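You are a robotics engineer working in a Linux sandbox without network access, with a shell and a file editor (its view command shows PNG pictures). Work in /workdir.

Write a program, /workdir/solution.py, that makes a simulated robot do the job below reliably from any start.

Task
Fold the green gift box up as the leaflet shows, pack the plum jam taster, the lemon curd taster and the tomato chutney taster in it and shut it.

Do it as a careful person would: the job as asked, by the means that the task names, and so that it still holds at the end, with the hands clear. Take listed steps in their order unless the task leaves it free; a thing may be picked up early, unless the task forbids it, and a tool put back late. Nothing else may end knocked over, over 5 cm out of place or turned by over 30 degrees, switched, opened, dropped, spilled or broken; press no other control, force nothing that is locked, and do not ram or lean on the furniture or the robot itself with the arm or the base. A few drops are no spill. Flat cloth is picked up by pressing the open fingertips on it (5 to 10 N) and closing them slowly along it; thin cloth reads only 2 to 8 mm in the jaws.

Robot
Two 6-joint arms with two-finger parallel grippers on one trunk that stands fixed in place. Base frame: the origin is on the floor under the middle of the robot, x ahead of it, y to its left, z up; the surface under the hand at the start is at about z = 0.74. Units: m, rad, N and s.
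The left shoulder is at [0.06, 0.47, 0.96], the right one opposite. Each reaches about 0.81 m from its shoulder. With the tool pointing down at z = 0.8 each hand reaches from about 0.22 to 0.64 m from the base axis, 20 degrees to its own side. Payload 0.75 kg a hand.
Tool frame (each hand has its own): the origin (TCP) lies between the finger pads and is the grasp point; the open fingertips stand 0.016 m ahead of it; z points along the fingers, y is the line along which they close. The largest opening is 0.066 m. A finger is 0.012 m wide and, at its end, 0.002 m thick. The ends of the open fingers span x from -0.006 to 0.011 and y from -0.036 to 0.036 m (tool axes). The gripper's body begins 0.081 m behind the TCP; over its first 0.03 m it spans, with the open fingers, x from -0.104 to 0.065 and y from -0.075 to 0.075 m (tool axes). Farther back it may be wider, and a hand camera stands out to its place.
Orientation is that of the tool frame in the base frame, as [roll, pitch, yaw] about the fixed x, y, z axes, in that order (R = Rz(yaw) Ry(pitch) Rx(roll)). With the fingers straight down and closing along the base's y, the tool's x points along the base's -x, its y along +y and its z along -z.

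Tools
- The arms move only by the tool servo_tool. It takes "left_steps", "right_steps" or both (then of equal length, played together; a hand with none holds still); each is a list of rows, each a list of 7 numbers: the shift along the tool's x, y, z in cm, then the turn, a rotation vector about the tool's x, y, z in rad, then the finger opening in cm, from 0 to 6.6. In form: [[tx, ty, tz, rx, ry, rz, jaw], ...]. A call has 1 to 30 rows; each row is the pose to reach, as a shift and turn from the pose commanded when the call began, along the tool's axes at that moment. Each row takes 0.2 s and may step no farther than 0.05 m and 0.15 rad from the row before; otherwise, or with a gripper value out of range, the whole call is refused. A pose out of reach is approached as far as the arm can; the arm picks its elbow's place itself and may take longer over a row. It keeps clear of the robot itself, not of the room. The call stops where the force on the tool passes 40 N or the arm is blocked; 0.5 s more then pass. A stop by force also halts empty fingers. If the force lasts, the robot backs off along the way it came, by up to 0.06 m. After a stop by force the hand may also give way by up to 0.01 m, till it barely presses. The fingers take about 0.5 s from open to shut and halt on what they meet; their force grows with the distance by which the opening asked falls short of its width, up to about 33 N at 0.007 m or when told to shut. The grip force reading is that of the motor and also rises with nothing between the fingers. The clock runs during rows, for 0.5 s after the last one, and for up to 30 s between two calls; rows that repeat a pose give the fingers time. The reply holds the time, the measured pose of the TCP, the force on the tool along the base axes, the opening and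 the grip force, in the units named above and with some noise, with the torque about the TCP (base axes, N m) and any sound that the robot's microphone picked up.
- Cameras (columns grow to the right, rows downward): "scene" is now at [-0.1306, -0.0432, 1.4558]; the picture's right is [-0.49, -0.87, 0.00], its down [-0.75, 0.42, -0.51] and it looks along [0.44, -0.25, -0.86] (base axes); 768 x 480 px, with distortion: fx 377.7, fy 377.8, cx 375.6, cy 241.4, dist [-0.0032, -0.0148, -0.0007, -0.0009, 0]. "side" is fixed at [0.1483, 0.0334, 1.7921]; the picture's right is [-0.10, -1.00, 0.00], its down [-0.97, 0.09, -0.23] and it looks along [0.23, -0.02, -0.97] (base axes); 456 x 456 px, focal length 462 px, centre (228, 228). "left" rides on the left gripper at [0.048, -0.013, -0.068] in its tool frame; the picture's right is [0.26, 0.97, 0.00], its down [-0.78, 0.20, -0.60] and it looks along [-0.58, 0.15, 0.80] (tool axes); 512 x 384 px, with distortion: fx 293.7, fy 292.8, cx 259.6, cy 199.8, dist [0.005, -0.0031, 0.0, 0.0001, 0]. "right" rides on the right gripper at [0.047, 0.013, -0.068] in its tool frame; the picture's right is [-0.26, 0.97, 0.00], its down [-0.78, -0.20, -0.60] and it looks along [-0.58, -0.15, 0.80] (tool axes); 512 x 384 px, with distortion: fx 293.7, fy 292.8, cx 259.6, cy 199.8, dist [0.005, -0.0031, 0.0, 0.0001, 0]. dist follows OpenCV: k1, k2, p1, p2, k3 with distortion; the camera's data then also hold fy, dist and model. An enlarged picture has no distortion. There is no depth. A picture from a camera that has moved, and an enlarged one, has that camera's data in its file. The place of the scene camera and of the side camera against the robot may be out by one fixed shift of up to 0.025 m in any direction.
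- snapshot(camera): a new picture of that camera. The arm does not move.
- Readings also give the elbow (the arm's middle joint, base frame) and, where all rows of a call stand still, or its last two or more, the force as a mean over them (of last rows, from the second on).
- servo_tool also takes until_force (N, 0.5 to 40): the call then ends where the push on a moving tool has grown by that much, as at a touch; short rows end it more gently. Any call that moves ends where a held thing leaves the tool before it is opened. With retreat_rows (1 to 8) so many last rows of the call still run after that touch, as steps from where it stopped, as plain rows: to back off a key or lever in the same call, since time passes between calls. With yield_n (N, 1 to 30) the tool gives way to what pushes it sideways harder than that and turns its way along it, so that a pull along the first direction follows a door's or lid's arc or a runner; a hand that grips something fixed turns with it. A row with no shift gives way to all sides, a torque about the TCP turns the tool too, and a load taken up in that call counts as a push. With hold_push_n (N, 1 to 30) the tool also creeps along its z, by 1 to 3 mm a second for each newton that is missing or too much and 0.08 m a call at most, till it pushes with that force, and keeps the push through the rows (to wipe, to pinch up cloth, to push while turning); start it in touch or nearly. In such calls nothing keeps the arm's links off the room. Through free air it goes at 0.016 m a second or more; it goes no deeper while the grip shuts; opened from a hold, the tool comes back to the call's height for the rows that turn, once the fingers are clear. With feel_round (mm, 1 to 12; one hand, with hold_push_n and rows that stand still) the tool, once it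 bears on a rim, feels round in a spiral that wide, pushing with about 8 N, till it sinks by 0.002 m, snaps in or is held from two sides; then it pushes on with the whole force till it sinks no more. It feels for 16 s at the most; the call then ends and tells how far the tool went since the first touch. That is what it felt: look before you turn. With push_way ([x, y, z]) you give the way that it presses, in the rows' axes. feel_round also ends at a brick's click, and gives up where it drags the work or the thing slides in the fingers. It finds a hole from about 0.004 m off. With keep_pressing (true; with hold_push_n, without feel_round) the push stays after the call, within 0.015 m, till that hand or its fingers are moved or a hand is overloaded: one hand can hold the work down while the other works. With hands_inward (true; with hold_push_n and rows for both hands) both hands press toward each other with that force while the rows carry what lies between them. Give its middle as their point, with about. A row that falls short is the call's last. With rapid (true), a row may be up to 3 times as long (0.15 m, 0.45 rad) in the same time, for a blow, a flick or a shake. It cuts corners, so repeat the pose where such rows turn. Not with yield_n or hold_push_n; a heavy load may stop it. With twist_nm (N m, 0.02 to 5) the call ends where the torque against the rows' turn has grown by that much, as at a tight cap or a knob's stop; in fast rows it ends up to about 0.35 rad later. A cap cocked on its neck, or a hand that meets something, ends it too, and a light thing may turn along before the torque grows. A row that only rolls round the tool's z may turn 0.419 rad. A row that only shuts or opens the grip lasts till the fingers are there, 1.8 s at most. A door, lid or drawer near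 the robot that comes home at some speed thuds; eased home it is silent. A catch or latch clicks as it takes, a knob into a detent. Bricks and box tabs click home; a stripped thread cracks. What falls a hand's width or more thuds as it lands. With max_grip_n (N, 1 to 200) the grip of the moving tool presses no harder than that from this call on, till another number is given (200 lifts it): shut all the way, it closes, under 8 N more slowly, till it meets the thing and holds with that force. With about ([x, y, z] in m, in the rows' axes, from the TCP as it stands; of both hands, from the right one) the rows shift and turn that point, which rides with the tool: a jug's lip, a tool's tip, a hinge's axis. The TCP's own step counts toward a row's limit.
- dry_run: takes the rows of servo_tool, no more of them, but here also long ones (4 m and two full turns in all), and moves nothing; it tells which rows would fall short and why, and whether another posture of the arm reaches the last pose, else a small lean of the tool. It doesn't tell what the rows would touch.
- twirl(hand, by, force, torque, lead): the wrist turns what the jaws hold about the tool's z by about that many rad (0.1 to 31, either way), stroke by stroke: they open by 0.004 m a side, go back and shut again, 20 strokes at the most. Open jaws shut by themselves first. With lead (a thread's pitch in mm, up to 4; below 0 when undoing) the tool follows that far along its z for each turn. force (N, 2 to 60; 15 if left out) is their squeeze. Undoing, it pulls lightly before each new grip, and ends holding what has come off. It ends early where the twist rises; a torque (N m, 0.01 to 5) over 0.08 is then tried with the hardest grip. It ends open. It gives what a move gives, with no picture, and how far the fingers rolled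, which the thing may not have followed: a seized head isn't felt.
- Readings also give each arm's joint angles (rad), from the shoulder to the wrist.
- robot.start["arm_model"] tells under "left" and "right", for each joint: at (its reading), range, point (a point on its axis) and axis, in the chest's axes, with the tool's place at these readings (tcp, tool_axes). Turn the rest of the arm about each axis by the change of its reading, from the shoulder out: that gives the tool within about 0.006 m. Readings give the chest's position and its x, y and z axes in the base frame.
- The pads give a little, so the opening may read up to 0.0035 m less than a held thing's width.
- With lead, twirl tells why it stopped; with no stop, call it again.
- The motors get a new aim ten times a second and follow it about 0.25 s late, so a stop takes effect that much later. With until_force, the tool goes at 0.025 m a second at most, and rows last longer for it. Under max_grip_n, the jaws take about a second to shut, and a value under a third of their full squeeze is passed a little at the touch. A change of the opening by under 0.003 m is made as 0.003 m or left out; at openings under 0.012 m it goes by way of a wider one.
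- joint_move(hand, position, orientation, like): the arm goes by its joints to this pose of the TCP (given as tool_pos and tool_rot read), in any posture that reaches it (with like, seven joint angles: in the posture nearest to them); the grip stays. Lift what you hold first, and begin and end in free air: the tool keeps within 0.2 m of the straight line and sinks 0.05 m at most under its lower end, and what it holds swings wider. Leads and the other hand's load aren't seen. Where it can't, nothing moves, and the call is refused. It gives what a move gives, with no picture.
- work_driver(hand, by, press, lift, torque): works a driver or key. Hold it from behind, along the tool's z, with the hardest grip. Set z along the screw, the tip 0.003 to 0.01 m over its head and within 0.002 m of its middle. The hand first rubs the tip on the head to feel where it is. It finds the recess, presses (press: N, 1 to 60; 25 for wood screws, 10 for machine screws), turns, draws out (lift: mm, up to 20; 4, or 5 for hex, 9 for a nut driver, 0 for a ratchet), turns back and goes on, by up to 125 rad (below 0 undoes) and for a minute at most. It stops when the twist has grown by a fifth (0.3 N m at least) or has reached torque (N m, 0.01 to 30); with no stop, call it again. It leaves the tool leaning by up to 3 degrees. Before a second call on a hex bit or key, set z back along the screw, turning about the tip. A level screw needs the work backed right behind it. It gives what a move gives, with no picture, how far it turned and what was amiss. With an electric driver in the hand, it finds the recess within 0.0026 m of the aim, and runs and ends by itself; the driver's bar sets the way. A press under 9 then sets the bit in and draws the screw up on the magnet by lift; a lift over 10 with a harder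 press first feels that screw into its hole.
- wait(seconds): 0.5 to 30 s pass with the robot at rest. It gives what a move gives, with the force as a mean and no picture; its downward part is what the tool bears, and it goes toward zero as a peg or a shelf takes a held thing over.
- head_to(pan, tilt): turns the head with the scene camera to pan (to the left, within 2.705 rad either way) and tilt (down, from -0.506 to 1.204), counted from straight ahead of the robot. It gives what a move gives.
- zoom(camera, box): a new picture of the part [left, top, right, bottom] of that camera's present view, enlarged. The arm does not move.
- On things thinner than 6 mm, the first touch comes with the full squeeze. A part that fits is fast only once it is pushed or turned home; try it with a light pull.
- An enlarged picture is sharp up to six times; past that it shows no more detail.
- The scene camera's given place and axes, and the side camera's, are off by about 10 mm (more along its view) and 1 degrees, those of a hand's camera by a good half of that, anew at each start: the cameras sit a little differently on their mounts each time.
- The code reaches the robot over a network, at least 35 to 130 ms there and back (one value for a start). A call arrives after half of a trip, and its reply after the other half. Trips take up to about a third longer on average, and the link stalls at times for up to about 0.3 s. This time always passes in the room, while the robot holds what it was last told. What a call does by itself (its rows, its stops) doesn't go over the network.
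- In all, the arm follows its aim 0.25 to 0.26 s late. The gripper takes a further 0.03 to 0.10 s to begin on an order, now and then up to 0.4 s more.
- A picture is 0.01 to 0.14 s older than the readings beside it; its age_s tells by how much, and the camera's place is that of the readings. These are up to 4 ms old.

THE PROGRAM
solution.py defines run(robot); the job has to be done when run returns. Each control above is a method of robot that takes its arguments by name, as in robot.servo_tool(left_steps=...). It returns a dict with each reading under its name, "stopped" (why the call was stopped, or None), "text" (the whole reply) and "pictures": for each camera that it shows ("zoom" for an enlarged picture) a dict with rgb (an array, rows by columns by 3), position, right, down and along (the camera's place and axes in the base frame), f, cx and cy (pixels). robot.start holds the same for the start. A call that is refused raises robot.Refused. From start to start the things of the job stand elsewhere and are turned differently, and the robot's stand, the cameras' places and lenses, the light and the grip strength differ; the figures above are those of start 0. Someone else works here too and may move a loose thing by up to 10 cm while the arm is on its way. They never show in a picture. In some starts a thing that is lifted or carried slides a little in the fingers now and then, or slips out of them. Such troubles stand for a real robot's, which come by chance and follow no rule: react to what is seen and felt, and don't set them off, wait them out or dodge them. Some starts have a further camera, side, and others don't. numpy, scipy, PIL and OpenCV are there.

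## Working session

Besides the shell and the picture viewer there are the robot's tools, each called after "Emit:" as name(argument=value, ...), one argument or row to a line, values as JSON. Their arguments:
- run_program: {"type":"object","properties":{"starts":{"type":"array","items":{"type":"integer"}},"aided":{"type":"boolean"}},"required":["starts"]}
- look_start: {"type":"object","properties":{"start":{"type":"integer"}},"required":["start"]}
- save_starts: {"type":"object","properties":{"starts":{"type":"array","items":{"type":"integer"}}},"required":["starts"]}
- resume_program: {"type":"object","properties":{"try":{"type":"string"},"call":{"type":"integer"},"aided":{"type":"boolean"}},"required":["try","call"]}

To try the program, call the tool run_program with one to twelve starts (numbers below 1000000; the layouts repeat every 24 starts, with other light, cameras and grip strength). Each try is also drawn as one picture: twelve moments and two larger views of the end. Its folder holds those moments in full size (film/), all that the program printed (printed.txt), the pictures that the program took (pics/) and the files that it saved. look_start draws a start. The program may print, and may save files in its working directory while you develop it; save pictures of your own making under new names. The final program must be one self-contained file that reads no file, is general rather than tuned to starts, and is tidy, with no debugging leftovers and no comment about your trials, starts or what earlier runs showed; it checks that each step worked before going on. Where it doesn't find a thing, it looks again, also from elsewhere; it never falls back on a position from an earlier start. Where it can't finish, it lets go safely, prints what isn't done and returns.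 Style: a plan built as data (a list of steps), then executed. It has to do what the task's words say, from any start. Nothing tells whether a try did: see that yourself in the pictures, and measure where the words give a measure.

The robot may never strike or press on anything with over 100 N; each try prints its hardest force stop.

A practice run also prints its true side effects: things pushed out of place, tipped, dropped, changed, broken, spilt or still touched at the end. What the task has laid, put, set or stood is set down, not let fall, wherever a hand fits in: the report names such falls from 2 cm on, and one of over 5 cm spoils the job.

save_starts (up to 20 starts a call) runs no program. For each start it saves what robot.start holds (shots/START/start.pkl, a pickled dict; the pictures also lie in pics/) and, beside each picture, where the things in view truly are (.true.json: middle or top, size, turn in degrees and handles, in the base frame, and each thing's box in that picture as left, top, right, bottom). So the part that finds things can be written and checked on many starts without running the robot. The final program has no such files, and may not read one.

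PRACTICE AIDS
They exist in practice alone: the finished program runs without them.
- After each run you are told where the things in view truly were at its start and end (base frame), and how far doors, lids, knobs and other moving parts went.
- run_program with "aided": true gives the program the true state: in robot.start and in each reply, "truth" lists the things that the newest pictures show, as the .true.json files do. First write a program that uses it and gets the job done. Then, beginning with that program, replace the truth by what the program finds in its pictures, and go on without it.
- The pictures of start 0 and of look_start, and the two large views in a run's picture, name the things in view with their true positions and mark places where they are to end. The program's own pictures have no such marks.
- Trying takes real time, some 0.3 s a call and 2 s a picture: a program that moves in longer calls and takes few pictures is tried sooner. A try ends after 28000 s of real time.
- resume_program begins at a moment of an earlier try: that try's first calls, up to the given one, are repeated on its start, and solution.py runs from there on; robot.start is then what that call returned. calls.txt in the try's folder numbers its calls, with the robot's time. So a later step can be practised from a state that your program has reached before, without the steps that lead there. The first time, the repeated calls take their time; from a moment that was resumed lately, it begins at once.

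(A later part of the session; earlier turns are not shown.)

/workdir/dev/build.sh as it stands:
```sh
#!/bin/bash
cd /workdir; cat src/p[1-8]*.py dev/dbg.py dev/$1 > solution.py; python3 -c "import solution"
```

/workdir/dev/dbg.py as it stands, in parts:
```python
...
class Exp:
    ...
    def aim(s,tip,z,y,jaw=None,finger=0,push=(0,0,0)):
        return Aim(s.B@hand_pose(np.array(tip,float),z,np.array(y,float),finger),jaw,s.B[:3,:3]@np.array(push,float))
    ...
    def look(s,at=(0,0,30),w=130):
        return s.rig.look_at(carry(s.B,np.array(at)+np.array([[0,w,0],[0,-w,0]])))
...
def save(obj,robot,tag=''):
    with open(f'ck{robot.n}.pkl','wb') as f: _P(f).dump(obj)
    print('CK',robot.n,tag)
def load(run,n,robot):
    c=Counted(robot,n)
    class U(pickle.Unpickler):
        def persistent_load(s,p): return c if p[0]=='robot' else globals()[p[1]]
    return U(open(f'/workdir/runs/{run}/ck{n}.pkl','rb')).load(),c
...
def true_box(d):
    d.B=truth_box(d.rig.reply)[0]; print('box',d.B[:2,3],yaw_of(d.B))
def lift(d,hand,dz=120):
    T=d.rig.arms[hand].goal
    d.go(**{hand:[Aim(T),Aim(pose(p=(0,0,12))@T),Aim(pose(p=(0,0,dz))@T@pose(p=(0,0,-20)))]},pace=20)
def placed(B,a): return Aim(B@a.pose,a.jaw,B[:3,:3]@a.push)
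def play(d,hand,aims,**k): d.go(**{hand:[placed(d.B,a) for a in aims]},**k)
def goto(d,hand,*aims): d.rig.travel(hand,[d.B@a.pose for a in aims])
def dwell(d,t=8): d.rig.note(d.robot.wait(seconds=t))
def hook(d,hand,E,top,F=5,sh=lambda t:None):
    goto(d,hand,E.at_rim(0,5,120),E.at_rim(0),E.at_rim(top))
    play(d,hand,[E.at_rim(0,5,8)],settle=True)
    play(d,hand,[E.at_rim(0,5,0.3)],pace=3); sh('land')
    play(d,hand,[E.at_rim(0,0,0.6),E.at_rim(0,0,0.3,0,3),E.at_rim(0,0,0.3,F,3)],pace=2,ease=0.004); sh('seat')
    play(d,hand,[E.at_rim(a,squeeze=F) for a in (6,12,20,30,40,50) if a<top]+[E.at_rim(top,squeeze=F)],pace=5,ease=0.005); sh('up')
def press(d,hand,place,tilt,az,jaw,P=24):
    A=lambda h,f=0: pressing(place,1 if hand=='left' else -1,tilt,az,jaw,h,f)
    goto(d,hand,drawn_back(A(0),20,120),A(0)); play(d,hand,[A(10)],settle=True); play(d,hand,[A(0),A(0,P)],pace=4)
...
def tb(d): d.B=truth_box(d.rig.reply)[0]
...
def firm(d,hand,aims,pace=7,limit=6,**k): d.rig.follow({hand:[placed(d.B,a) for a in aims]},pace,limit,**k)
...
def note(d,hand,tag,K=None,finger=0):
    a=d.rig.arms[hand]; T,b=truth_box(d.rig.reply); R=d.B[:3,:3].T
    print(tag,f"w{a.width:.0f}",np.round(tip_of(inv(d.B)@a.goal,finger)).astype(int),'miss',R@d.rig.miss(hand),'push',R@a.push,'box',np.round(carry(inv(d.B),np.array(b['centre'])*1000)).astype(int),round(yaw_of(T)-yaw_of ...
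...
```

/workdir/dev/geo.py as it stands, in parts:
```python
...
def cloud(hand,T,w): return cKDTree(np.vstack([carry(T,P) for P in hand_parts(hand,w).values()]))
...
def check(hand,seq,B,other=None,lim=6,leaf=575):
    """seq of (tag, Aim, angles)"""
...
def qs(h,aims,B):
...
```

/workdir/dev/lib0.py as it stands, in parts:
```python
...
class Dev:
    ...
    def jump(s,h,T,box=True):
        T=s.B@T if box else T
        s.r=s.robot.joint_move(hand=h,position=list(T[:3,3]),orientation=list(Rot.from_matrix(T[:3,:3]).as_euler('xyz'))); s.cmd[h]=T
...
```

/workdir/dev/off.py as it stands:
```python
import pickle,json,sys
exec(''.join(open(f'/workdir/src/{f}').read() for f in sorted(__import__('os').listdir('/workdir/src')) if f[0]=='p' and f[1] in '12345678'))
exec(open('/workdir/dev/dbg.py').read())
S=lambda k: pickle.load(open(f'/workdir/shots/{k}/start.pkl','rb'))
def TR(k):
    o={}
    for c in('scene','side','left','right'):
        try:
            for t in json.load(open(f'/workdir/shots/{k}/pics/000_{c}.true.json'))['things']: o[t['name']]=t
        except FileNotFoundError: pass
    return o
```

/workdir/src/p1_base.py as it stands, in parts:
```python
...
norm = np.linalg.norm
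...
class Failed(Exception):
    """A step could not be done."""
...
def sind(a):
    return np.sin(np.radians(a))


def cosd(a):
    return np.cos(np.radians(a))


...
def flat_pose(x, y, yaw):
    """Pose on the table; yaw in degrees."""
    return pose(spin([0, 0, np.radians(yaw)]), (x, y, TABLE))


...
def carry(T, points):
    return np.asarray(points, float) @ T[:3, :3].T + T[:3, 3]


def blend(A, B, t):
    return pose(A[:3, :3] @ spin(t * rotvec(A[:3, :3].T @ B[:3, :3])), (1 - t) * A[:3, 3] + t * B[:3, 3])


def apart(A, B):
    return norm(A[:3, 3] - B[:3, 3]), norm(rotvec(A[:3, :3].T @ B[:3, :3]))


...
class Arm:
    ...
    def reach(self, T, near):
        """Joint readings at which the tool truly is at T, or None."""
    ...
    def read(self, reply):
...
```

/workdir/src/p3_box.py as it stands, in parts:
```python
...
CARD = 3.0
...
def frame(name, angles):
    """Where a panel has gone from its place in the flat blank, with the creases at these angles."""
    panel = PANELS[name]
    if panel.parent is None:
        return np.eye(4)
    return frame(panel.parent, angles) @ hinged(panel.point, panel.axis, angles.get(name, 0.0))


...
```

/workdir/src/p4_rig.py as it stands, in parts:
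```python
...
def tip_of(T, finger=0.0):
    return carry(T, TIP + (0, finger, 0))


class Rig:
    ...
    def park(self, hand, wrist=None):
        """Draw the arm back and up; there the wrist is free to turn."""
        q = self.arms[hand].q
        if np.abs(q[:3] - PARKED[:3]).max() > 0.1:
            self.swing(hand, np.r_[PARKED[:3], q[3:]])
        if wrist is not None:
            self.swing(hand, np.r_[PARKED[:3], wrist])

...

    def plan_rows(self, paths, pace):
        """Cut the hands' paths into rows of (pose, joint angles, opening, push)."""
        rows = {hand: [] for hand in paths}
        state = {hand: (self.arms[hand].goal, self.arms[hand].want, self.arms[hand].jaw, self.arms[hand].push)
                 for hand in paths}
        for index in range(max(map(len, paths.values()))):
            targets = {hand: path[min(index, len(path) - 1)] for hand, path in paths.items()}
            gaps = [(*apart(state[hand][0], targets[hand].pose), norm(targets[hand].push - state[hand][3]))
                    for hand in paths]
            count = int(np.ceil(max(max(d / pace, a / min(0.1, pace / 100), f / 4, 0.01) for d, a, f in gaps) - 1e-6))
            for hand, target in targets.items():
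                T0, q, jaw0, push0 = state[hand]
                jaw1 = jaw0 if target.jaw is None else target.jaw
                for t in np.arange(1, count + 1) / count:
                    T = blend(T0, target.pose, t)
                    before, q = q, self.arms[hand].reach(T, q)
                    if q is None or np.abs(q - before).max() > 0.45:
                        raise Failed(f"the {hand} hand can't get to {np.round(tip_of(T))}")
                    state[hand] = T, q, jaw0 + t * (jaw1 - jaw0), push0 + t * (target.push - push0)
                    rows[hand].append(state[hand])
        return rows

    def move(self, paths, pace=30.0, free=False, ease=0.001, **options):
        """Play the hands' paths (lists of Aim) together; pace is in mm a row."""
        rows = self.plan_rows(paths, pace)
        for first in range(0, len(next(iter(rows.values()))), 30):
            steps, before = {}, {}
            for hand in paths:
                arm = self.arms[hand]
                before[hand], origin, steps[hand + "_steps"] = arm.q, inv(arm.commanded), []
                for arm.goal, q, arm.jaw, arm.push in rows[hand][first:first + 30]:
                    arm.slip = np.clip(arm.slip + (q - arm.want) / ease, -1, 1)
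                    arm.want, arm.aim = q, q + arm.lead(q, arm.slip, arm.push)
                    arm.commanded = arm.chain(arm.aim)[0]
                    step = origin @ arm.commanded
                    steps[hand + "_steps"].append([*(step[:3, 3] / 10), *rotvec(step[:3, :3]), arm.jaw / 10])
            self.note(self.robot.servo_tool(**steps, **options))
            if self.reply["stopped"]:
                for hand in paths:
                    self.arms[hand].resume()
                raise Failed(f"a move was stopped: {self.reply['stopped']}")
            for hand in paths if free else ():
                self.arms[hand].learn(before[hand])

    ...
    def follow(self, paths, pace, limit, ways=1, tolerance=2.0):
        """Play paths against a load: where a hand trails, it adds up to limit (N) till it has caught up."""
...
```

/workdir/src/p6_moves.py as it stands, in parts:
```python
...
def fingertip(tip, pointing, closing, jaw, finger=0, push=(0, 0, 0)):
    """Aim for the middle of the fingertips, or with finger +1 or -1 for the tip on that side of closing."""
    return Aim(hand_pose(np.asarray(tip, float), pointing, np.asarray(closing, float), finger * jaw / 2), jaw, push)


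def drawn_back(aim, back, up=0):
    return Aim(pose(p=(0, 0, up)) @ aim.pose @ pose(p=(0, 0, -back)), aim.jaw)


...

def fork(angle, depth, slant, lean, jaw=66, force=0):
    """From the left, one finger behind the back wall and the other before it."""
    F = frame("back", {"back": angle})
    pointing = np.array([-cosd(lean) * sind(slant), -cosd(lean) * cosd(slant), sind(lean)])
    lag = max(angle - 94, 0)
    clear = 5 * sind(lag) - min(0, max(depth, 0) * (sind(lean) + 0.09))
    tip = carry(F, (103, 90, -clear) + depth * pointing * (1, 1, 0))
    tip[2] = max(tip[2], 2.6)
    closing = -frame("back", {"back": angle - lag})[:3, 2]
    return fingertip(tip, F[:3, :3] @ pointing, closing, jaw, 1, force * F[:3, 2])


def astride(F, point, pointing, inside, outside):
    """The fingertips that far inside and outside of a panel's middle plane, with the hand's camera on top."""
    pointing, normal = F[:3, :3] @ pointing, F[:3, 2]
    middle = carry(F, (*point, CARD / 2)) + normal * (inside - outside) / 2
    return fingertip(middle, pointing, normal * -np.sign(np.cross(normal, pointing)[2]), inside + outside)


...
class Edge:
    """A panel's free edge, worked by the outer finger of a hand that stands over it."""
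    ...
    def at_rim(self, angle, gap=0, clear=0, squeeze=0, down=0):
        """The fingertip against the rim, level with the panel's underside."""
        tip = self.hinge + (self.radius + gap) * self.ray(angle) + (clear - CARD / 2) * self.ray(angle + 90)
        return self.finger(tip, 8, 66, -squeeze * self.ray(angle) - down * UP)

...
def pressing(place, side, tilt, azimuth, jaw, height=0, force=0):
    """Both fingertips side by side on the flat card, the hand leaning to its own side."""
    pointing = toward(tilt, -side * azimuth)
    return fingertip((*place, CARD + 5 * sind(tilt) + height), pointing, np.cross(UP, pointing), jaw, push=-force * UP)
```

```bash
cd /workdir && python3 - <<'EOF'
s=open('src/p6_moves.py').read()
a=s.index('def fork('); b=s.index('def astride')
s=s[:a]+'''def fork(angle, depth, slant, lean, jaw=66, push=(0, 0, 0)):
    """From the left, one finger behind the back wall and the other before it."""
    F = frame("back", {"back": angle})
    pointing = np.array([-cosd(lean) * sind(slant), -cosd(lean) * cosd(slant), sind(lean)])
    clear = -min(0, max(depth, 0) * (sind(lean) + 0.09))
    tip = carry(F, (103, 90, -clear if jaw else CARD / 2) + depth * pointing * (1, 1, 0))
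    tip[2] = max(tip[2], 2.6)
    return fingertip(tip, F[:3, :3] @ pointing, -F[:3, 2], jaw, 1, push)


'''+s[b:]
open('src/p6_moves.py','w').write(s)
s=open('src/p4_rig.py').read()
a=s.index('    def plan_rows'); b=s.index('    def move(')
s=s[:a]+'''    def rows_to(self, hand, last, target, count):
        """Rows of (pose, joint angles, opening, push) from the last one to an Aim; None if a joint would jump."""
        T0, q, jaw, push = last
        rows = []
        for t in np.arange(1, count + 1) / count:
            T = blend(T0, target.pose, t)
            before, q = q, self.arms[hand].reach(T, q)
            if q is None or np.abs(q - before).max() > 0.3:
                return None
            rows.append((T, q, jaw if target.jaw is None else jaw + t * (target.jaw - jaw), push + t * (target.push - push)))
        return rows

    def plan_rows(self, paths, pace):
        """Cut the hands' paths into rows, more of them where a wrist has to turn fast."""
        rows = {hand: [(arm.goal, arm.want, arm.jaw, arm.push)] for hand, arm in self.arms.items() if hand in paths}
        for aims in zip(*paths.values()):
            gaps = [(*apart(rows[hand][-1][0], aim.pose), norm(aim.push - rows[hand][-1][3])) for hand, aim in zip(paths, aims)]
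            count = int(np.ceil(max(max(d / pace, a / min(0.1, pace / 100), f / 4, 0.01) for d, a, f in gaps) - 1e-6))
            for finer in (1, 2, 4, 8):
                more = [self.rows_to(hand, rows[hand][-1], aim, finer * count) for hand, aim in zip(paths, aims)]
                if all(more):
                    break
            else:
                raise Failed(f"a hand can't get to {np.round(tip_of(aims[more.index(None)].pose))}")
            for hand, new in zip(paths, more):
                rows[hand] += new
        return {hand: own[1:] for hand, own in rows.items()}

'''+s[b:]
open('src/p4_rig.py','w').write(s)
EOF
cat > dev/t18.py <<'EOF'
exec(open('/workdir/dev/geo.py').read())
F=[(0,-55,0,-32),(0,-4,0,-32),(12,0,0,-30),(25,8,3,-24),(45,15,8,-12),(60,20,12,0),(75,22,16,3,40),(88,22,18,4,14),(88,22,18,4,0),(100,22,18,6,0),(115,22,18,8,0),(131,22,18,10,0),(80,22,18,4,0)]
for B in (flat_pose(342,214,0),flat_pose(275,225,0)):
  pinA=placed(B,pressing((-20,-45),-1,36,80,60)); O=cloud('right',pinA.pose,60)
  check('right',[('pin88',pinA,{'back':88})],B)
  check('left',[(str(s[0]),placed(B,fork(*s)),{'back':s[0],'left back ear':33 if s[0]<30 else 0}) for s in F],B,None,lim=4,leaf=700)
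  print(qs('left',[fork(*s) for s in F],B))
EOF
python3 dev/t18.py
```

```text
   pin88 [-20 -45   6] q 1.1 1.1 0.9 0.3 0.6 -0.5 f+:floor5,front5 t+:floor0 f-:floor5 t-:floor0
       0 [103 119  31] q -0.1 0.7 1.9 -2.0 -1.1 2.1 f+:table2
       0 [103  76  31] q -0.0 0.7 1.9 -1.9 -1.1 2.2 f+:lbe0,table2 t+:lbe-1
      12 [96 73 38] q -0.0 0.7 2.0 -1.7 -1.1 1.8 f+:lbe1 t+:back0,lbe-0
      25 [87 69 44] q -0.0 0.7 2.1 -1.6 -1.2 1.5 f+:back0,lbe-0
      45 [67 69 53] q -0.1 0.8 2.1 -1.7 -1.3 1.1 f+:back-0,lbe-1 b+:lbe-1
      60 [50 70 54] q -0.1 0.8 2.0 -1.8 -1.5 0.9 f+:back1,lbe2 t+:back0
      75 [49 70 46] q -0.1 0.8 2.0 -1.8 -1.4 0.6 f+:back1,lbe3 t+:back-0 d405:lw2
      88 [52 70 42] q -0.0 0.8 2.0 -1.8 -1.3 0.4 f+:back1,lbe3 t+:back-0 d405:lw-0
      88 [58 69 41] q -0.0 0.8 2.0 -1.8 -1.3 0.4 f+:back-0,lbe2 t+:back-2 f-:back-1,lbe-1,lw2 t-:back-2 b-:lbe-1,lw2 d405:lw0
     100 [50 69 41] q -0.0 0.8 2.1 -1.8 -1.3 0.2 f+:back-0,lbe2 t+:back-1 f-:back-1,lbe-1,lw2 t-:back-1 b-:lbe-0,lw2 d405:lw0 cube:li4
     115 [40 69 38] q -0.0 0.7 2.2 -1.7 -1.2 -0.1 f+:back0,lbe3 t+:back-1 f-:back-1,lbe-1,lw2 t-:back-1 b-:lbe-1,lw3 d405:lw-0 cube:li1,table4
     131 [30 69 32] q -0.0 0.7 2.2 -1.6 -1.2 -0.5 f+:back0,lbe3 t+:back-1 f-:back-1,lbe-1,lw3 t-:back-1 b-:lbe-0,lw3 d405:lw0 cube:li-1,table2
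      80 [63 69 41] q -0.0 0.8 1.9 -1.8 -1.4 0.6 f+:back-0,lbe2 t+:back-1 f-:back-1,lbe-1,lw2 t-:back-1 b-:lbe-1,lw2 d405:lw0
q1<0.83 -2.0..-1.6 -1.5..-1.1 -0.5..2.2
   pin88 [-20 -45   6] q 1.3 1.0 1.0 0.2 0.5 -0.3 f+:floor5,front5 t+:floor0 f-:floor5 t-:floor0 rail:slab-7
       0 [103 119  31] q -0.2 0.6 2.2 -1.9 -1.1 2.0 f+:table2
       0 [103  76  31] q -0.0 0.6 2.2 -1.8 -1.1 2.0 f+:lbe0,table2 t+:lbe-1
      12 [96 73 38] q -0.1 0.6 2.3 -1.6 -1.1 1.6 f+:lbe1 t+:back0,lbe-0
      25 [87 69 44] q -0.1 0.6 2.3 -1.6 -1.2 1.3 f+:back0,lbe-0
      45 [67 69 53] q -0.1 0.7 2.3 -1.7 -1.3 0.9 f+:back-0,lbe-1 b+:lbe-1
      60 [50 70 54] q -0.1 0.8 2.2 -1.8 -1.4 0.7 f+:back1,lbe2 t+:back0
      75 [49 70 46] q -0.1 0.7 2.2 -1.8 -1.4 0.4 f+:back1,lbe3 t+:back-0 d405:lw2
      88 [52 70 42] q -0.1 0.7 2.3 -1.8 -1.3 0.2 f+:back1,lbe3 t+:back-0 d405:lw-0
      88 [58 69 41] q -0.1 0.7 2.3 -1.8 -1.3 0.2 f+:back-0,lbe2 t+:back-2 f-:back-1,lbe-1,lw2 t-:back-2 b-:lbe-1,lw2 d405:lw0
     100 [50 69 41] q -0.1 0.7 2.3 -1.8 -1.3 -0.0 f+:back-0,lbe2 t+:back-1 f-:back-1,lbe-1,lw2 t-:back-1 b-:lbe-0,lw2 d405:lw0 cube:li4
     115 [40 69 38] q -0.1 0.7 2.4 -1.7 -1.2 -0.4 f+:back0,lbe3 t+:back-1 f-:back-1,lbe-1,lw2 t-:back-1 b-:lbe-1,lw3 d405:lw-0 cube:li1,table4
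     131 [30 69 32] q -0.1 0.7 2.5 -1.6 -1.2 -0.7 f+:back0,lbe3 t+:back-1 f-:back-1,lbe-1,lw3 t-:back-1 b-:lbe-0,lw3 d405:lw0 cube:li-1,table2
      80 [63 69 41] q -0.1 0.7 2.2 -1.8 -1.3 0.4 f+:back-0,lbe2 t+:back-1 f-:back-1,lbe-1,lw2 t-:back-1 b-:lbe-1,lw2 d405:lw0
q1<0.77 -1.9..-1.6 -1.4..-1.1 -0.7..2.0
```

```bash
cd /workdir && python3 - <<'EOF'
s=open('src/p6_moves.py').read()
s=s.replace("tip = carry(F, (103, 90, -clear if jaw else CARD / 2) + depth * pointing * (1, 1, 0))","tip = carry(F, (104, 90 - depth * cosd(lean), -clear if jaw else CARD / 2))")
open('src/p6_moves.py','w').write(s)
s=open('dev/dbg.py').read()
s+='''def back_wall(d,to):
    K=('bw','l','llw','lbe'); n=lambda t: note(d,'left',t,K)
    E=Edge((85,90),V,51.5,1)
    under=[fork(0,-55,0,-32),fork(0,-4,0,-32)]
    up=[fork(*s) for s in[(12,0,0,-30),(25,6,3,-24),(45,10,8,-12),(60,14,12,-2),(72,20,16,3,40),(85,20,18,4,12)]]
    over=[fork(a,20,18,l,0,(-H,0,-P)) for a,l,H,P in[(85,4,5,18),(97,5,3.5,18),(108,5,2,16),(120,6,0.5,14),(131,6,-1,13)]]
    hook(d,'left',E,33)
    play(d,'left',[E.at_rim(30),E.at_rim(20,8),E.at_rim(10,14)],pace=8); n('off')
    print('posture',d.rig.arms['left'].q)
    goto(d,'left',drawn_back(fork(0,-66,0,-32),0,60),*under,*up,*over)
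    play(d,'left',[drawn_back(fork(0,-66,0,-32),0,12),drawn_back(fork(0,-64,0,-32),0,2)],settle=True)
    play(d,'left',under,pace=6); n('in')
    for a in up: firm(d,'left',[a]); n('up')
    play(d,'left',[fork(85,20,18,4,0,(-4,0,0))]*4+over[:1]); n('grip'); save(d,d.robot,'grip')
    lift(d,'right'); d.rig.park('right'); n('alone')
    for a in over[1:]: firm(d,'left',[a],ways=np.array([1,1,0]),limit=5); n('over')
    dwell(d); n('dwelt'); d.look((0,40,50),170)
    play(d,'left',[fork(110,20,18,5,0,(0,0,-8)),fork(90,20,18,4,0,(0,0,-4)),fork(80,20,18,3,0)],pace=8); n('back'); save(d,d.robot,'stands')
    d.rig.follow({'left':[placed(to,fork(80,20,18,3,0))]},8,4); d.B=to; n('carried')
    play(d,'left',[fork(72,20,18,0,30)]*2+[fork(72,-70,18,0,30),drawn_back(fork(72,-70,18,0,30),0,90)],pace=12); n('off')
'''
open('dev/dbg.py','w').write(s)
EOF
cat > dev/e34.py <<'EOF'
def run(robot):
    d,robot=load('021_start0',47,robot)
    tb(d); lift(d,'left'); d.rig.park('left')
    press(d,'right',(12,-45),36,52,60); save(d,robot,'pinned')
    back_wall(d,flat_pose(372,222,0)); save(d,robot,'B'); true_box(d)
EOF
dev/build.sh e34.py
cat > dev/t18.py <<'EOF'
exec(open('/workdir/dev/geo.py').read())
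for B in (flat_pose(342,214,0),flat_pose(268,225,0)):
  pinA=placed(B,pressing((12,-45),-1,36,52,60)); O=cloud('right',pinA.pose,60)
  check('right',[('pin88',pinA,{'back':88})],B)
  E=Edge((85,90),V,51.5,1)
  check('left',[('hook',placed(B,E.at_rim(a)),{'left back ear':a}) for a in (0,33)]+[(str(s[0]),placed(B,fork(*s)),{'back':s[0]}) for s in[(45,10,8,-12),(85,20,18,4,12)]],B,O,lim=4,leaf=700)
  check('left',[('131',placed(B,fork(131,20,18,6,0)),{'back':131})],B,lim=4)
EOF
python3 dev/t18.py
```

```text
   pin88 [ 12 -45   6] q 1.2 1.2 0.7 -0.3 0.6 0.4 f+:floor5 t+:floor0 f-:floor5 t-:floor0
    hook [ 85 109   5] q 0.3 0.5 1.9 0.2 0.7 0.1 t+:lbe0,table-0
    hook [ 85 101  33] q 0.3 0.5 1.9 0.2 0.7 0.2 t+:lbe0
      45 [68 73 55] q -0.1 0.8 2.1 1.5 1.3 -2.1 f+:back-0,lbe-1 t+:back0 b+:lbe1
      85 [56 70 49] q -0.1 0.8 2.0 1.3 1.3 -2.6 f+:back1,lid3,lbe3,lw4 t+:back-0 d405:lw2
     131 [25 70 37] q -0.1 0.7 2.3 1.6 1.3 2.5 f+:back-0,lid3,lbe2,lw3 t+:back-2 f-:back-1,lid2,lbe-1,lw-1 t-:back-2 b-:lbe-0,lw-0 d405:lw2 cube:li1,table4
   pin88 [ 12 -45   6] q 1.3 1.1 0.9 -0.4 0.6 0.7 f+:floor5 t+:floor0 f-:floor5 t-:floor0 rail:slab3
    hook [ 85 109   5] q 0.3 0.4 2.2 0.3 0.5 0.1 t+:lbe0,table-0
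    hook [ 85 101  33] q 0.4 0.3 2.2 0.2 0.6 0.2 t+:lbe0
      45 [68 73 55] q -0.1 0.7 2.3 1.5 1.3 -2.3 f+:back-0,lbe-1 t+:back0 b+:lbe1
      85 [56 70 49] q -0.1 0.7 2.3 1.3 1.3 -2.9 f+:back1,lid3,lbe3,lw4 t+:back-0 d405:lw2
     131 [25 70 37] q -0.1 0.7 2.5 1.6 1.3 2.3 f+:back-0,lid3,lbe2,lw3 t+:back-2 f-:back-1,lid2,lbe-1,lw-1 t-:back-2 b-:lbe-0,lw-0 d405:lw2 cube:li1,table4
```

Emit:
resume_program(
  try="021_start0",
  call=47,
  aided=true,
)

```text
start 0: the program ran to its end; ended at 188 s after 73 calls; force stops 0; side effects: none; picture: runs/045_start0/film.png
truly, at the start (base frame, m): green gift box middle [0.322, 0.047, 0.741], turned -105.0 degrees; plum jam taster middle [0.404, -0.336, 0.764], turned 13.0 degrees; green gift box inside top [0.326, 0.046, 0.743], turned -105.0 degrees; lemon curd taster middle [0.39, -0.274, 0.764], turned 13.0 degrees; tomato chutney taster middle [0.376, -0.213, 0.764], turned 13.0 degrees; green gift box back wall middle [0.408, 0.024, 0.741], turned to -0.0 degrees (shut 90.0, open 0.0); green gift box right back ear middle [0.377, -0.087, 0.741], turned to 0.0 degrees (shut 90.0, open 0.0); green gift box right outer wall middle [0.29, -0.075, 0.741], turned to -0.0 degrees (shut 90.0, open 0.0); taster tray middle [0.39, -0.274, 0.746], turned 13.0 degrees; green gift box right wall top middle [0.281, -0.11, 0.741], turned to 0.0 degrees (shut 90.0, open 0.0); green gift box front wall middle [0.236, 0.069, 0.741], turned to 0.0 degrees (shut 90.0, open 0.0); green gift box lid middle [0.493, 0.002, 0.741], turned to -0.0 degrees (shut 90.0, open 0.0); green gift box right front ear middle [0.208, -0.042, 0.741], turned to -0.0 degrees (shut 90.0, open 0.0); green gift box right lid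 wing middle [0.466, -0.1, 0.741], turned to 0.0 degrees (shut 90.0, open 0.0); green gift box right inner wall middle [0.272, -0.144, 0.741], turned to 0.0 degrees (shut 90.0, open 0.0); green gift box left back ear middle [0.436, 0.136, 0.741], turned to 0.0 degrees (shut 90.0, open 0.0)
truly, at the end (base frame, m): green gift box middle [0.363, 0.217, 0.742], turned -101.0 degrees; plum jam taster middle [0.404, -0.336, 0.764], turned 13.0 degrees; green gift box inside top [0.367, 0.216, 0.743], turned -101.0 degrees; lemon curd taster middle [0.39, -0.274, 0.764], turned 13.0 degrees; tomato chutney taster middle [0.376, -0.213, 0.764], turned 13.0 degrees; green gift box left inner wall middle [0.401, 0.41, 0.742], turned to 0.1 degrees (shut 90.0, open 0.0); green gift box left wall top middle [0.394, 0.376, 0.742], turned to -0.1 degrees (shut 90.0, open 0.0); green gift box left back ear middle [0.47, 0.305, 0.76], turned to 47.6 degrees (shut 90.0, open 0.0); green gift box left outer wall middle [0.387, 0.341, 0.742], turned to 0.0 degrees (shut 90.0, open 0.0); green gift box left front ear middle [0.299, 0.347, 0.742], turned to 0.0 degrees (shut 90.0, open 0.0); green gift box left lid wing middle [0.557, 0.287, 0.742], turned to 0.0 degrees (shut 90.0, open 0.0); green gift box back wall middle [0.45, 0.2, 0.742], turned to -0.0 degrees (shut 90.0, open 0.0); green gift box front wall middle [0.276, 0.234, 0.742], turned to 0.0 degrees (shut 90.0, open 0.0); green gift box lid middle [0.536, 0.183, 0.742], turned to 0.1 degrees (shut 90.0, open 0.0); green gift box tuck flap middle [0.618, 0.166, 0.742], turned to -0.1 degrees (shut 90.0, open 0.0); green gift box right back ear middle [0.426, 0.087, 0.742], turned to 0.1 degrees (shut 90.0, open 0.0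)
truly, parts that move: green gift box back wall turns from 90 (shut) to 0 (open) degrees: -0 at the start, -0 to 13.8 on the way, -0 at the end; green gift box right back ear turns from 90 (shut) to 0 (open) degrees: 0 at the start, 0 to 0.1 on the way, 0.1 at the end; green gift box right outer wall turns from 90 (shut) to 0 (open) degrees: -0 at the start, -0 to 0.2 on the way, 0.1 at the end; green gift box right wall top turns from 90 (shut) to 0 (open) degrees: 0 at the start, 0 to 0.3 on the way, 0.3 at the end; green gift box front wall turns from 90 (shut) to 0 (open) degrees: 0 at the start, 0 to 0 on the way, 0 at the end; green gift box lid turns from 90 (shut) to 0 (open) degrees: -0 at the start, -0 to 0.1 on the way, 0.1 at the end; green gift box right front ear turns from 90 (shut) to 0 (open) degrees: -0 at the start, -0 to 0.1 on the way, 0.1 at the end; green gift box right lid wing turns from 90 (shut) to 0 (open) degrees: 0 at the start, 0 to 0 on the way, 0 at the end
CK 56 pinned
off w66 [ 85 122  16] miss [ 1.1  0.9 -2. ] push [0. 0. 0.] box [-1 -2  1] 0 0 bw=-0.0 lbe=11.4 llw=0.0
posture [0.3 0.5 1.9 0.2 0.7 0.1]
in w66 [104  76  31] miss [0.7 3.4 1. ] push [0. 0. 0.] box [-1 -2  1] 0 0 bw=0.1 l=0.0 lbe=24.9 llw=0.0
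up w66 [97 74 38] miss [ 2.   4.7 -0.6] push [-0.5 -3.2  0.7] box [-1 -2  1] 0 0 bw=5.8 l=0.0 lbe=30.8 llw=0.0
up w66 [88 71 46] miss [-3.9 -5.1  3.1] push [-2.4 -4.   3.7] box [-1 -3  1] 0 0 bw=0.2 l=0.1 lbe=118.5 llw=0.0
up w66 [68 73 55] miss [-0.1  1.2  0.1] push [ 0.9 -2.4 -0.4] box [-1 -3  1] 0 0 bw=-0.0 lbe=100.6 llw=0.0
up w66 [53 75 58] miss [ 0.3  0.5 -0.7] push [ 0.1 -2.3  0.9] box [-1 -3  1] 0 0 bw=0.0 lbe=105.8 llw=0.0
up w40 [54 71 53] miss [ 0.  -0.4 -0.8] push [ 0.3 -0.1  2.1] box [-1 -3  1] 0 0 bw=-0.0 lbe=113.5 llw=0.0
up w12 [56 70 49] miss [1.5 0.3 1.1] push [-0.4  0.1 -0.7] box [-1 -3  1] 0 0 bw=-0.0 lbe=110.2 llw=0.0
grip w0 [61 70 49] miss [-26.1   2.9 -24.7] push [ -5.   0. -18.] box [-1 -3  1] 0 0 bw=-0.0 lbe=62.1
CK 96 grip
alone w0 [61 70 49] miss [-26.2   2.9 -24.9] push [ -5.   0. -18.] box [0 0 2] 0 0 bw=-0.0 l=0.1 lbe=62.1 llw=0.0
over w0 [51 70 49] miss [-15.1   4.2 -29.5] push [  0.   -2.6 -20.4] box [1 1 2] -1 0 bw=-0.0 l=0.1 lbe=62.1 llw=0.0
over w0 [42 70 47] miss [ -8.6   5.  -25.6] push [  1.2  -3.1 -18.3] box [1 1 2] -1 0 bw=-0.0 l=0.1 lbe=62.1 llw=0.0
over w0 [33 70 43] miss [ -3.1   4.8 -21.6] push [  2.1  -3.7 -16.1] box [1 1 2] -1 0 bw=-0.0 l=0.1 lbe=62.1 llw=0.0
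over w0 [25 70 37] miss [  2.5   5.1 -10.3] push [  2.5  -4.5 -14.6] box [ 2 -1  2] 0 0 bw=-0.0 l=0.1 lbe=62.1 llw=0.0
dwelt w0 [25 70 37] miss [  2.5   5.  -10.3] push [  2.5  -4.5 -14.6] box [ 2 -1  2] 0 0 bw=-0.0 l=0.1 lbe=62.1 llw=0.0
back w0 [65 70 48] miss [-0.4  0.3 -0.4] push [0. 0. 0.] box [11 -2  1] -5 0 bw=-0.0 l=0.1 lbe=57.0 llw=0.0
CK 117 stands
carried w0 [65 70 48] miss [-0.1  1.4 -1.2] push [ 0.3 -0.4  0.6] box [-9 -5  2] -11 0 bw=-0.0 l=0.1 lbe=49.3 llw=0.0
off w30 [ 58 160 141] miss [ 0.6  2.8 -0.9] push [0. 0. 0.] box [-9 -5  2] -11 0 bw=-0.0 l=0.1 lbe=47.6 llw=0.0
CK 120 B
box [363. 217.] -11.0
```

```bash
cd /workdir && python3 - <<'EOF'
s=open('src/p6_moves.py').read()
s=s.replace('''    clear = -min(0, max(depth, 0) * (sind(lean) + 0.09))
    tip = carry(F, (104, 90 - depth * cosd(lean), -clear if jaw else CARD / 2))
''','''    tip = carry(F, (102, 90 - depth, 0 if jaw else CARD / 2))
''')
open('src/p6_moves.py','w').write(s)
s=open('dev/dbg.py').read()
s=s.replace("under=[fork(0,-55,0,-32),fork(0,-4,0,-32)]","under=[fork(0,-58,0,-33,60),fork(0,-7,0,-33,60)]")
s=s.replace("[(12,0,0,-30),(25,6,3,-24),(45,10,8,-12),(60,14,12,-2),(72,20,16,3,40),(85,20,18,4,12)]]","[(10,-7,4,-35,20),(25,-7,12,-31,5),(45,-7,17,-15,5),(60,-7,17,0,5),(72,-7,17,8,6),(76,20,17,6,8),(85,20,17,4,8)]]")
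s=s.replace("hook(d,'left',E,33)\n    play(d,'left',[E.at_rim(30),E.at_rim(20,8),E.at_rim(10,14)],pace=8); n('off')","hook(d,'left',E,42)\n    play(d,'left',[E.at_rim(38),E.at_rim(25,8),E.at_rim(12,14)],pace=8); n('off')")
s=s.replace("    print('posture',d.rig.arms['left'].q)\n","")
s=s.replace("fork(0,-66,0,-32)","fork(0,-66,0,-33,60)").replace("fork(0,-64,0,-32)","fork(0,-64,0,-33,60)").replace(",20,18,",",20,17,")
open('dev/dbg.py','w').write(s)
EOF
cat > dev/t18.py <<'EOF'
exec(open('/workdir/dev/geo.py').read())
B=flat_pose(342,214,0)
F=[(0,-58,0,-33,60),(0,-7,0,-33,60),(10,-7,4,-35,20),(25,-7,12,-31,5),(45,-7,17,-15,5),(60,-7,17,0,5),(72,-7,17,8,6),(76,20,17,6,8),(85,20,17,4,8),(131,20,17,6,0)]
check('left',[(str(s[0]),placed(B,fork(*s)),{'back':s[0],'left back ear':-s[3]}) for s in F],B,None,lim=4,leaf=700)
EOF
python3 dev/t18.py
cat > dev/e34.py <<'EOF'
def run(robot):
    d,robot=load('045_start0',56,robot); tb(d)
    back_wall(d,flat_pose(372,222,0)); save(d,robot,'B'); true_box(d)
EOF
dev/build.sh e34.py
```

```text
       0 [102 132  28] q -0.1 0.7 1.9 -2.0 -1.1 2.1 f+:table2
       0 [102  81  28] q -0.0 0.7 1.9 -1.9 -1.1 2.2 f+:lbe2,table2
      10 [100  91  16] q -0.0 0.7 2.0 -1.9 -1.0 1.9 
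      25 [97 96 21] q -0.1 0.7 2.0 -1.8 -1.1 1.6 f+:lbe3 f-:lbe-1 t-:lbe-1
      45 [88 96 34] q -0.1 0.8 1.9 -1.8 -1.3 1.2 f+:lbe2 f-:lbe0 t-:lbe-0
      60 [78 97 41] q -0.1 0.9 1.8 -1.9 -1.5 1.0 f+:lbe1 t+:lbe-0 f-:lbe3
      72 [69 97 45] q -0.1 0.9 1.8 -2.0 -1.5 0.8 f+:lbe-1 t+:lbe-1
      76 [65 70 46] q -0.0 0.8 1.9 -1.9 -1.4 0.7 f+:back1,lbe4 t+:back0 b-:lw4 d405:lw3
      85 [58 70 47] q -0.1 0.8 2.0 -1.8 -1.4 0.5 f+:back1,lbe3 t+:back-0 d405:lw3
     131 [27 70 36] q -0.1 0.8 2.3 -1.6 -1.3 -0.6 f+:back-0,lbe2 t+:back-1 f-:back-1,lbe-1,lw-1 t-:back-1 b-:lbe2,lw-0 d405:lw3 cube:li-1,table1
```

Emit:
resume_program(
  try="045_start0",
  call=56,
  aided=true,
)

```text
start 0: the program ran to its end; ended at 191 s after 67 calls; force stops 0; side effects: none; picture: runs/046_start0/film.png
truly, at the start (base frame, m): green gift box middle [0.322, 0.047, 0.741], turned -105.0 degrees; plum jam taster middle [0.404, -0.336, 0.764], turned 13.0 degrees; green gift box inside top [0.326, 0.046, 0.743], turned -105.0 degrees; lemon curd taster middle [0.39, -0.274, 0.764], turned 13.0 degrees; tomato chutney taster middle [0.376, -0.213, 0.764], turned 13.0 degrees; green gift box back wall middle [0.408, 0.024, 0.741], turned to -0.0 degrees (shut 90.0, open 0.0); green gift box right back ear middle [0.377, -0.087, 0.741], turned to 0.0 degrees (shut 90.0, open 0.0); green gift box right outer wall middle [0.29, -0.075, 0.741], turned to -0.0 degrees (shut 90.0, open 0.0); taster tray middle [0.39, -0.274, 0.746], turned 13.0 degrees; green gift box right wall top middle [0.281, -0.11, 0.741], turned to 0.0 degrees (shut 90.0, open 0.0); green gift box front wall middle [0.236, 0.069, 0.741], turned to 0.0 degrees (shut 90.0, open 0.0); green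 gift box lid middle [0.493, 0.002, 0.741], turned to -0.0 degrees (shut 90.0, open 0.0); green gift box right front ear middle [0.208, -0.042, 0.741], turned to -0.0 degrees (shut 90.0, open 0.0); green gift box right lid wing middle [0.466, -0.1, 0.741], turned to 0.0 degrees (shut 90.0, open 0.0); green gift box right inner wall middle [0.272, -0.144, 0.741], turned to 0.0 degrees (shut 90.0, open 0.0); green gift box left back ear middle [0.436, 0.136, 0.741], turned to 0.0 degrees (shut 90.0, open 0.0)
truly, at the end (base frame, m): green gift box middle [0.367, 0.219, 0.742], turned -91.0 degrees; plum jam taster middle [0.404, -0.336, 0.764], turned 13.0 degrees; green gift box inside top [0.371, 0.219, 0.743], turned -91.0 degrees; lemon curd taster middle [0.39, -0.274, 0.764], turned 13.0 degrees; tomato chutney taster middle [0.376, -0.213, 0.764], turned 13.0 degrees; green gift box left lid wing middle [0.457, 0.323, 0.858], turned to 0.0 degrees (shut 90.0, open 0.0); green gift box left back ear middle [0.432, 0.333, 0.772], turned to 5.1 degrees (shut 90.0, open 0.0); green gift box left inner wall middle [0.372, 0.416, 0.742], turned to -0.0 degrees (shut 90.0, open 0.0); green gift box left wall top middle [0.371, 0.381, 0.742], turned to 0.8 degrees (shut 90.0, open 0.0); green gift box left outer wall middle [0.37, 0.345, 0.742], turned to 0.2 degrees (shut 90.0, open 0.0); green gift box lid middle [0.455, 0.217, 0.857], turned to -0.8 degrees (shut 90.0, open 0.0); green gift box tuck flap middle [0.477, 0.217, 0.938], turned to 0.0 degrees (shut 90.0, open 0.0); green gift box back wall middle [0.432, 0.218, 0.773], turned to 75.5 degrees (shut 90.0, open 0.0); green gift box left front ear middle [0.282, 0.336, 0.742], turned to 1.1 degrees (shut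 90.0, open 0.0); green gift box front wall middle [0.279, 0.221, 0.742], turned to -0.0 degrees (shut 90.0, open 0.0); green gift box right lid wing middle [0.452, 0.111, 0.858], turned to -0.0 degrees (shut 90.0, open 0.0)
truly, parts that move: green gift box back wall turns from 90 (shut) to 0 (open) degrees: -0 at the start, -0 to 133.1 on the way, 75.5 at the end; green gift box right back ear turns from 90 (shut) to 0 (open) degrees: 0 at the start, 0 to 0.1 on the way, 0.1 at the end; green gift box right outer wall turns from 90 (shut) to 0 (open) degrees: -0 at the start, -0 to 0.7 on the way, 0.5 at the end; green gift box right wall top turns from 90 (shut) to 0 (open) degrees: 0 at the start, 0 to 0.3 on the way, 0.3 at the end; green gift box front wall turns from 90 (shut) to 0 (open) degrees: 0 at the start, 0 to 0 on the way, -0 at the end; green gift box lid turns from 90 (shut) to 0 (open) degrees: -0 at the start, -1.3 to 0.5 on the way, -0.8 at the end; green gift box right front ear turns from 90 (shut) to 0 (open) degrees: -0 at the start, -0 to 0.6 on the way, 0.6 at the end; green gift box right lid wing turns from 90 (shut) to 0 (open) degrees: 0 at the start, -0.1 to 0 on the way, -0 at the end
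off w66 [ 85 122  18] miss [ 2.5  0.6 -0.8] push [0. 0. 0.] box [ 0 -1  1] 0 0 bw=-0.0 lbe=15.9 llw=0.0
in w60 [102  81  28] miss [0.6 1.1 0.3] push [0. 0. 0.] box [ 0 -1  1] 0 0 bw=0.0 l=-0.0 lbe=24.9 llw=0.0
up w20 [100  91  16] miss [ 1.5  0.2 -1.1] push [0. 0. 0.] box [ 1 -2  1] 0 0 bw=3.0 l=-0.6 lbe=31.2 llw=0.0
up w6 [97 96 21] miss [0.1 1.9 1.3] push [-2.3  0.   4.4] box [ 1 -2  2] 0 0 bw=15.6 lbe=35.6 llw=0.0
up w6 [88 96 34] miss [ 0.7  4.  -1.3] push [-1.5 -2.1  4.4] box [ 0 -2  2] 0 0 bw=36.1 lbe=21.9 llw=0.0
up w6 [78 97 41] miss [-0.1  4.2  0. ] push [-1.6 -2.8  3.1] box [ 0 -2  2] 0 1 bw=57.0 lbe=9.5 llw=0.0
up w6 [69 97 45] miss [-0.1  0.6  0.4] push [-2.4 -2.2  3.5] box [-1 -2  1] 0 0 bw=71.3 lbe=1.5 llw=0.0
up w8 [65 70 46] miss [ 1.7 -0.8  0.6] push [-1.9 -2.2 -0.8] box [-2 -2  1] 0 0 bw=73.3 l=0.5 lbe=4.8 llw=0.0
up w8 [58 70 47] miss [0.8 1.2 1. ] push [-2.3  0.7 -0.5] box [-2 -2  1] 0 0 bw=83.3 l=0.5 lbe=4.8 llw=0.0
grip w2 [60 70 47] miss [-2.5  1.5  0.9] push [ -5.   0. -18.] box [-2 -2  1] 0 0 bw=86.2 l=0.4 lbe=0.0 llw=0.0
CK 99 grip
alone w2 [60 70 47] miss [-3.8  1.1  0.7] push [ -5.   0. -18.] box [-10   3   2] -4 0 bw=85.5 l=-1.3 lbe=4.8 llw=0.0
over w2 [51 70 47] miss [-2.4  1.7  0.3] push [ -0.2  -3.  -20.3] box [-10   3   2] -5 0 bw=96.2 l=-1.3 lbe=4.3 llw=0.0
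over w2 [42 70 45] miss [-2.4  2.4  0.3] push [  1.   -3.4 -18.1] box [-10   3   2] -5 0 bw=107.3 l=-1.2 lbe=4.9 llw=0.0
over w2 [34 70 41] miss [-1.3  2.4 -0.4] push [  2.2  -3.7 -16. ] box [-9  3  2] -5 0 bw=120.0 l=-0.9 lbe=2.0 llw=0.0
over w2 [27 70 36] miss [ 0.6  2.3 -1.2] push [  1.9  -3.2 -14. ] box [-8  3  1] -6 0 bw=132.8 l=-0.9 lbe=0.2 llw=0.0
dwelt w2 [27 70 36] miss [ 0.6  2.4 -1.7] push [  1.9  -3.2 -14. ] box [-8  2  1] -6 0 bw=133.1 l=-0.9 lbe=0.1 llw=0.0
back w2 [64 70 46] miss [1.9 1.5 0.6] push [0. 0. 0.] box [-3 -1  7] -2 3 bw=79.8 l=-0.8 lbe=5.0 llw=0.0
CK 120 stands
carried w2 [64 70 46] miss [-1.4  0.4  0.4] push [ 1.2 -0.6 -0.8] box [-6 -3  6] -2 3 bw=78.5 l=-0.8 lbe=5.1 llw=0.0
off w30 [ 58 160 139] miss [-0.2  1.8 -0.7] push [0. 0. 0.] box [-5 -3  2] -1 0 bw=75.5 l=-0.8 lbe=5.1 llw=0.0
CK 123 B
box [367. 219.] -1.0
```

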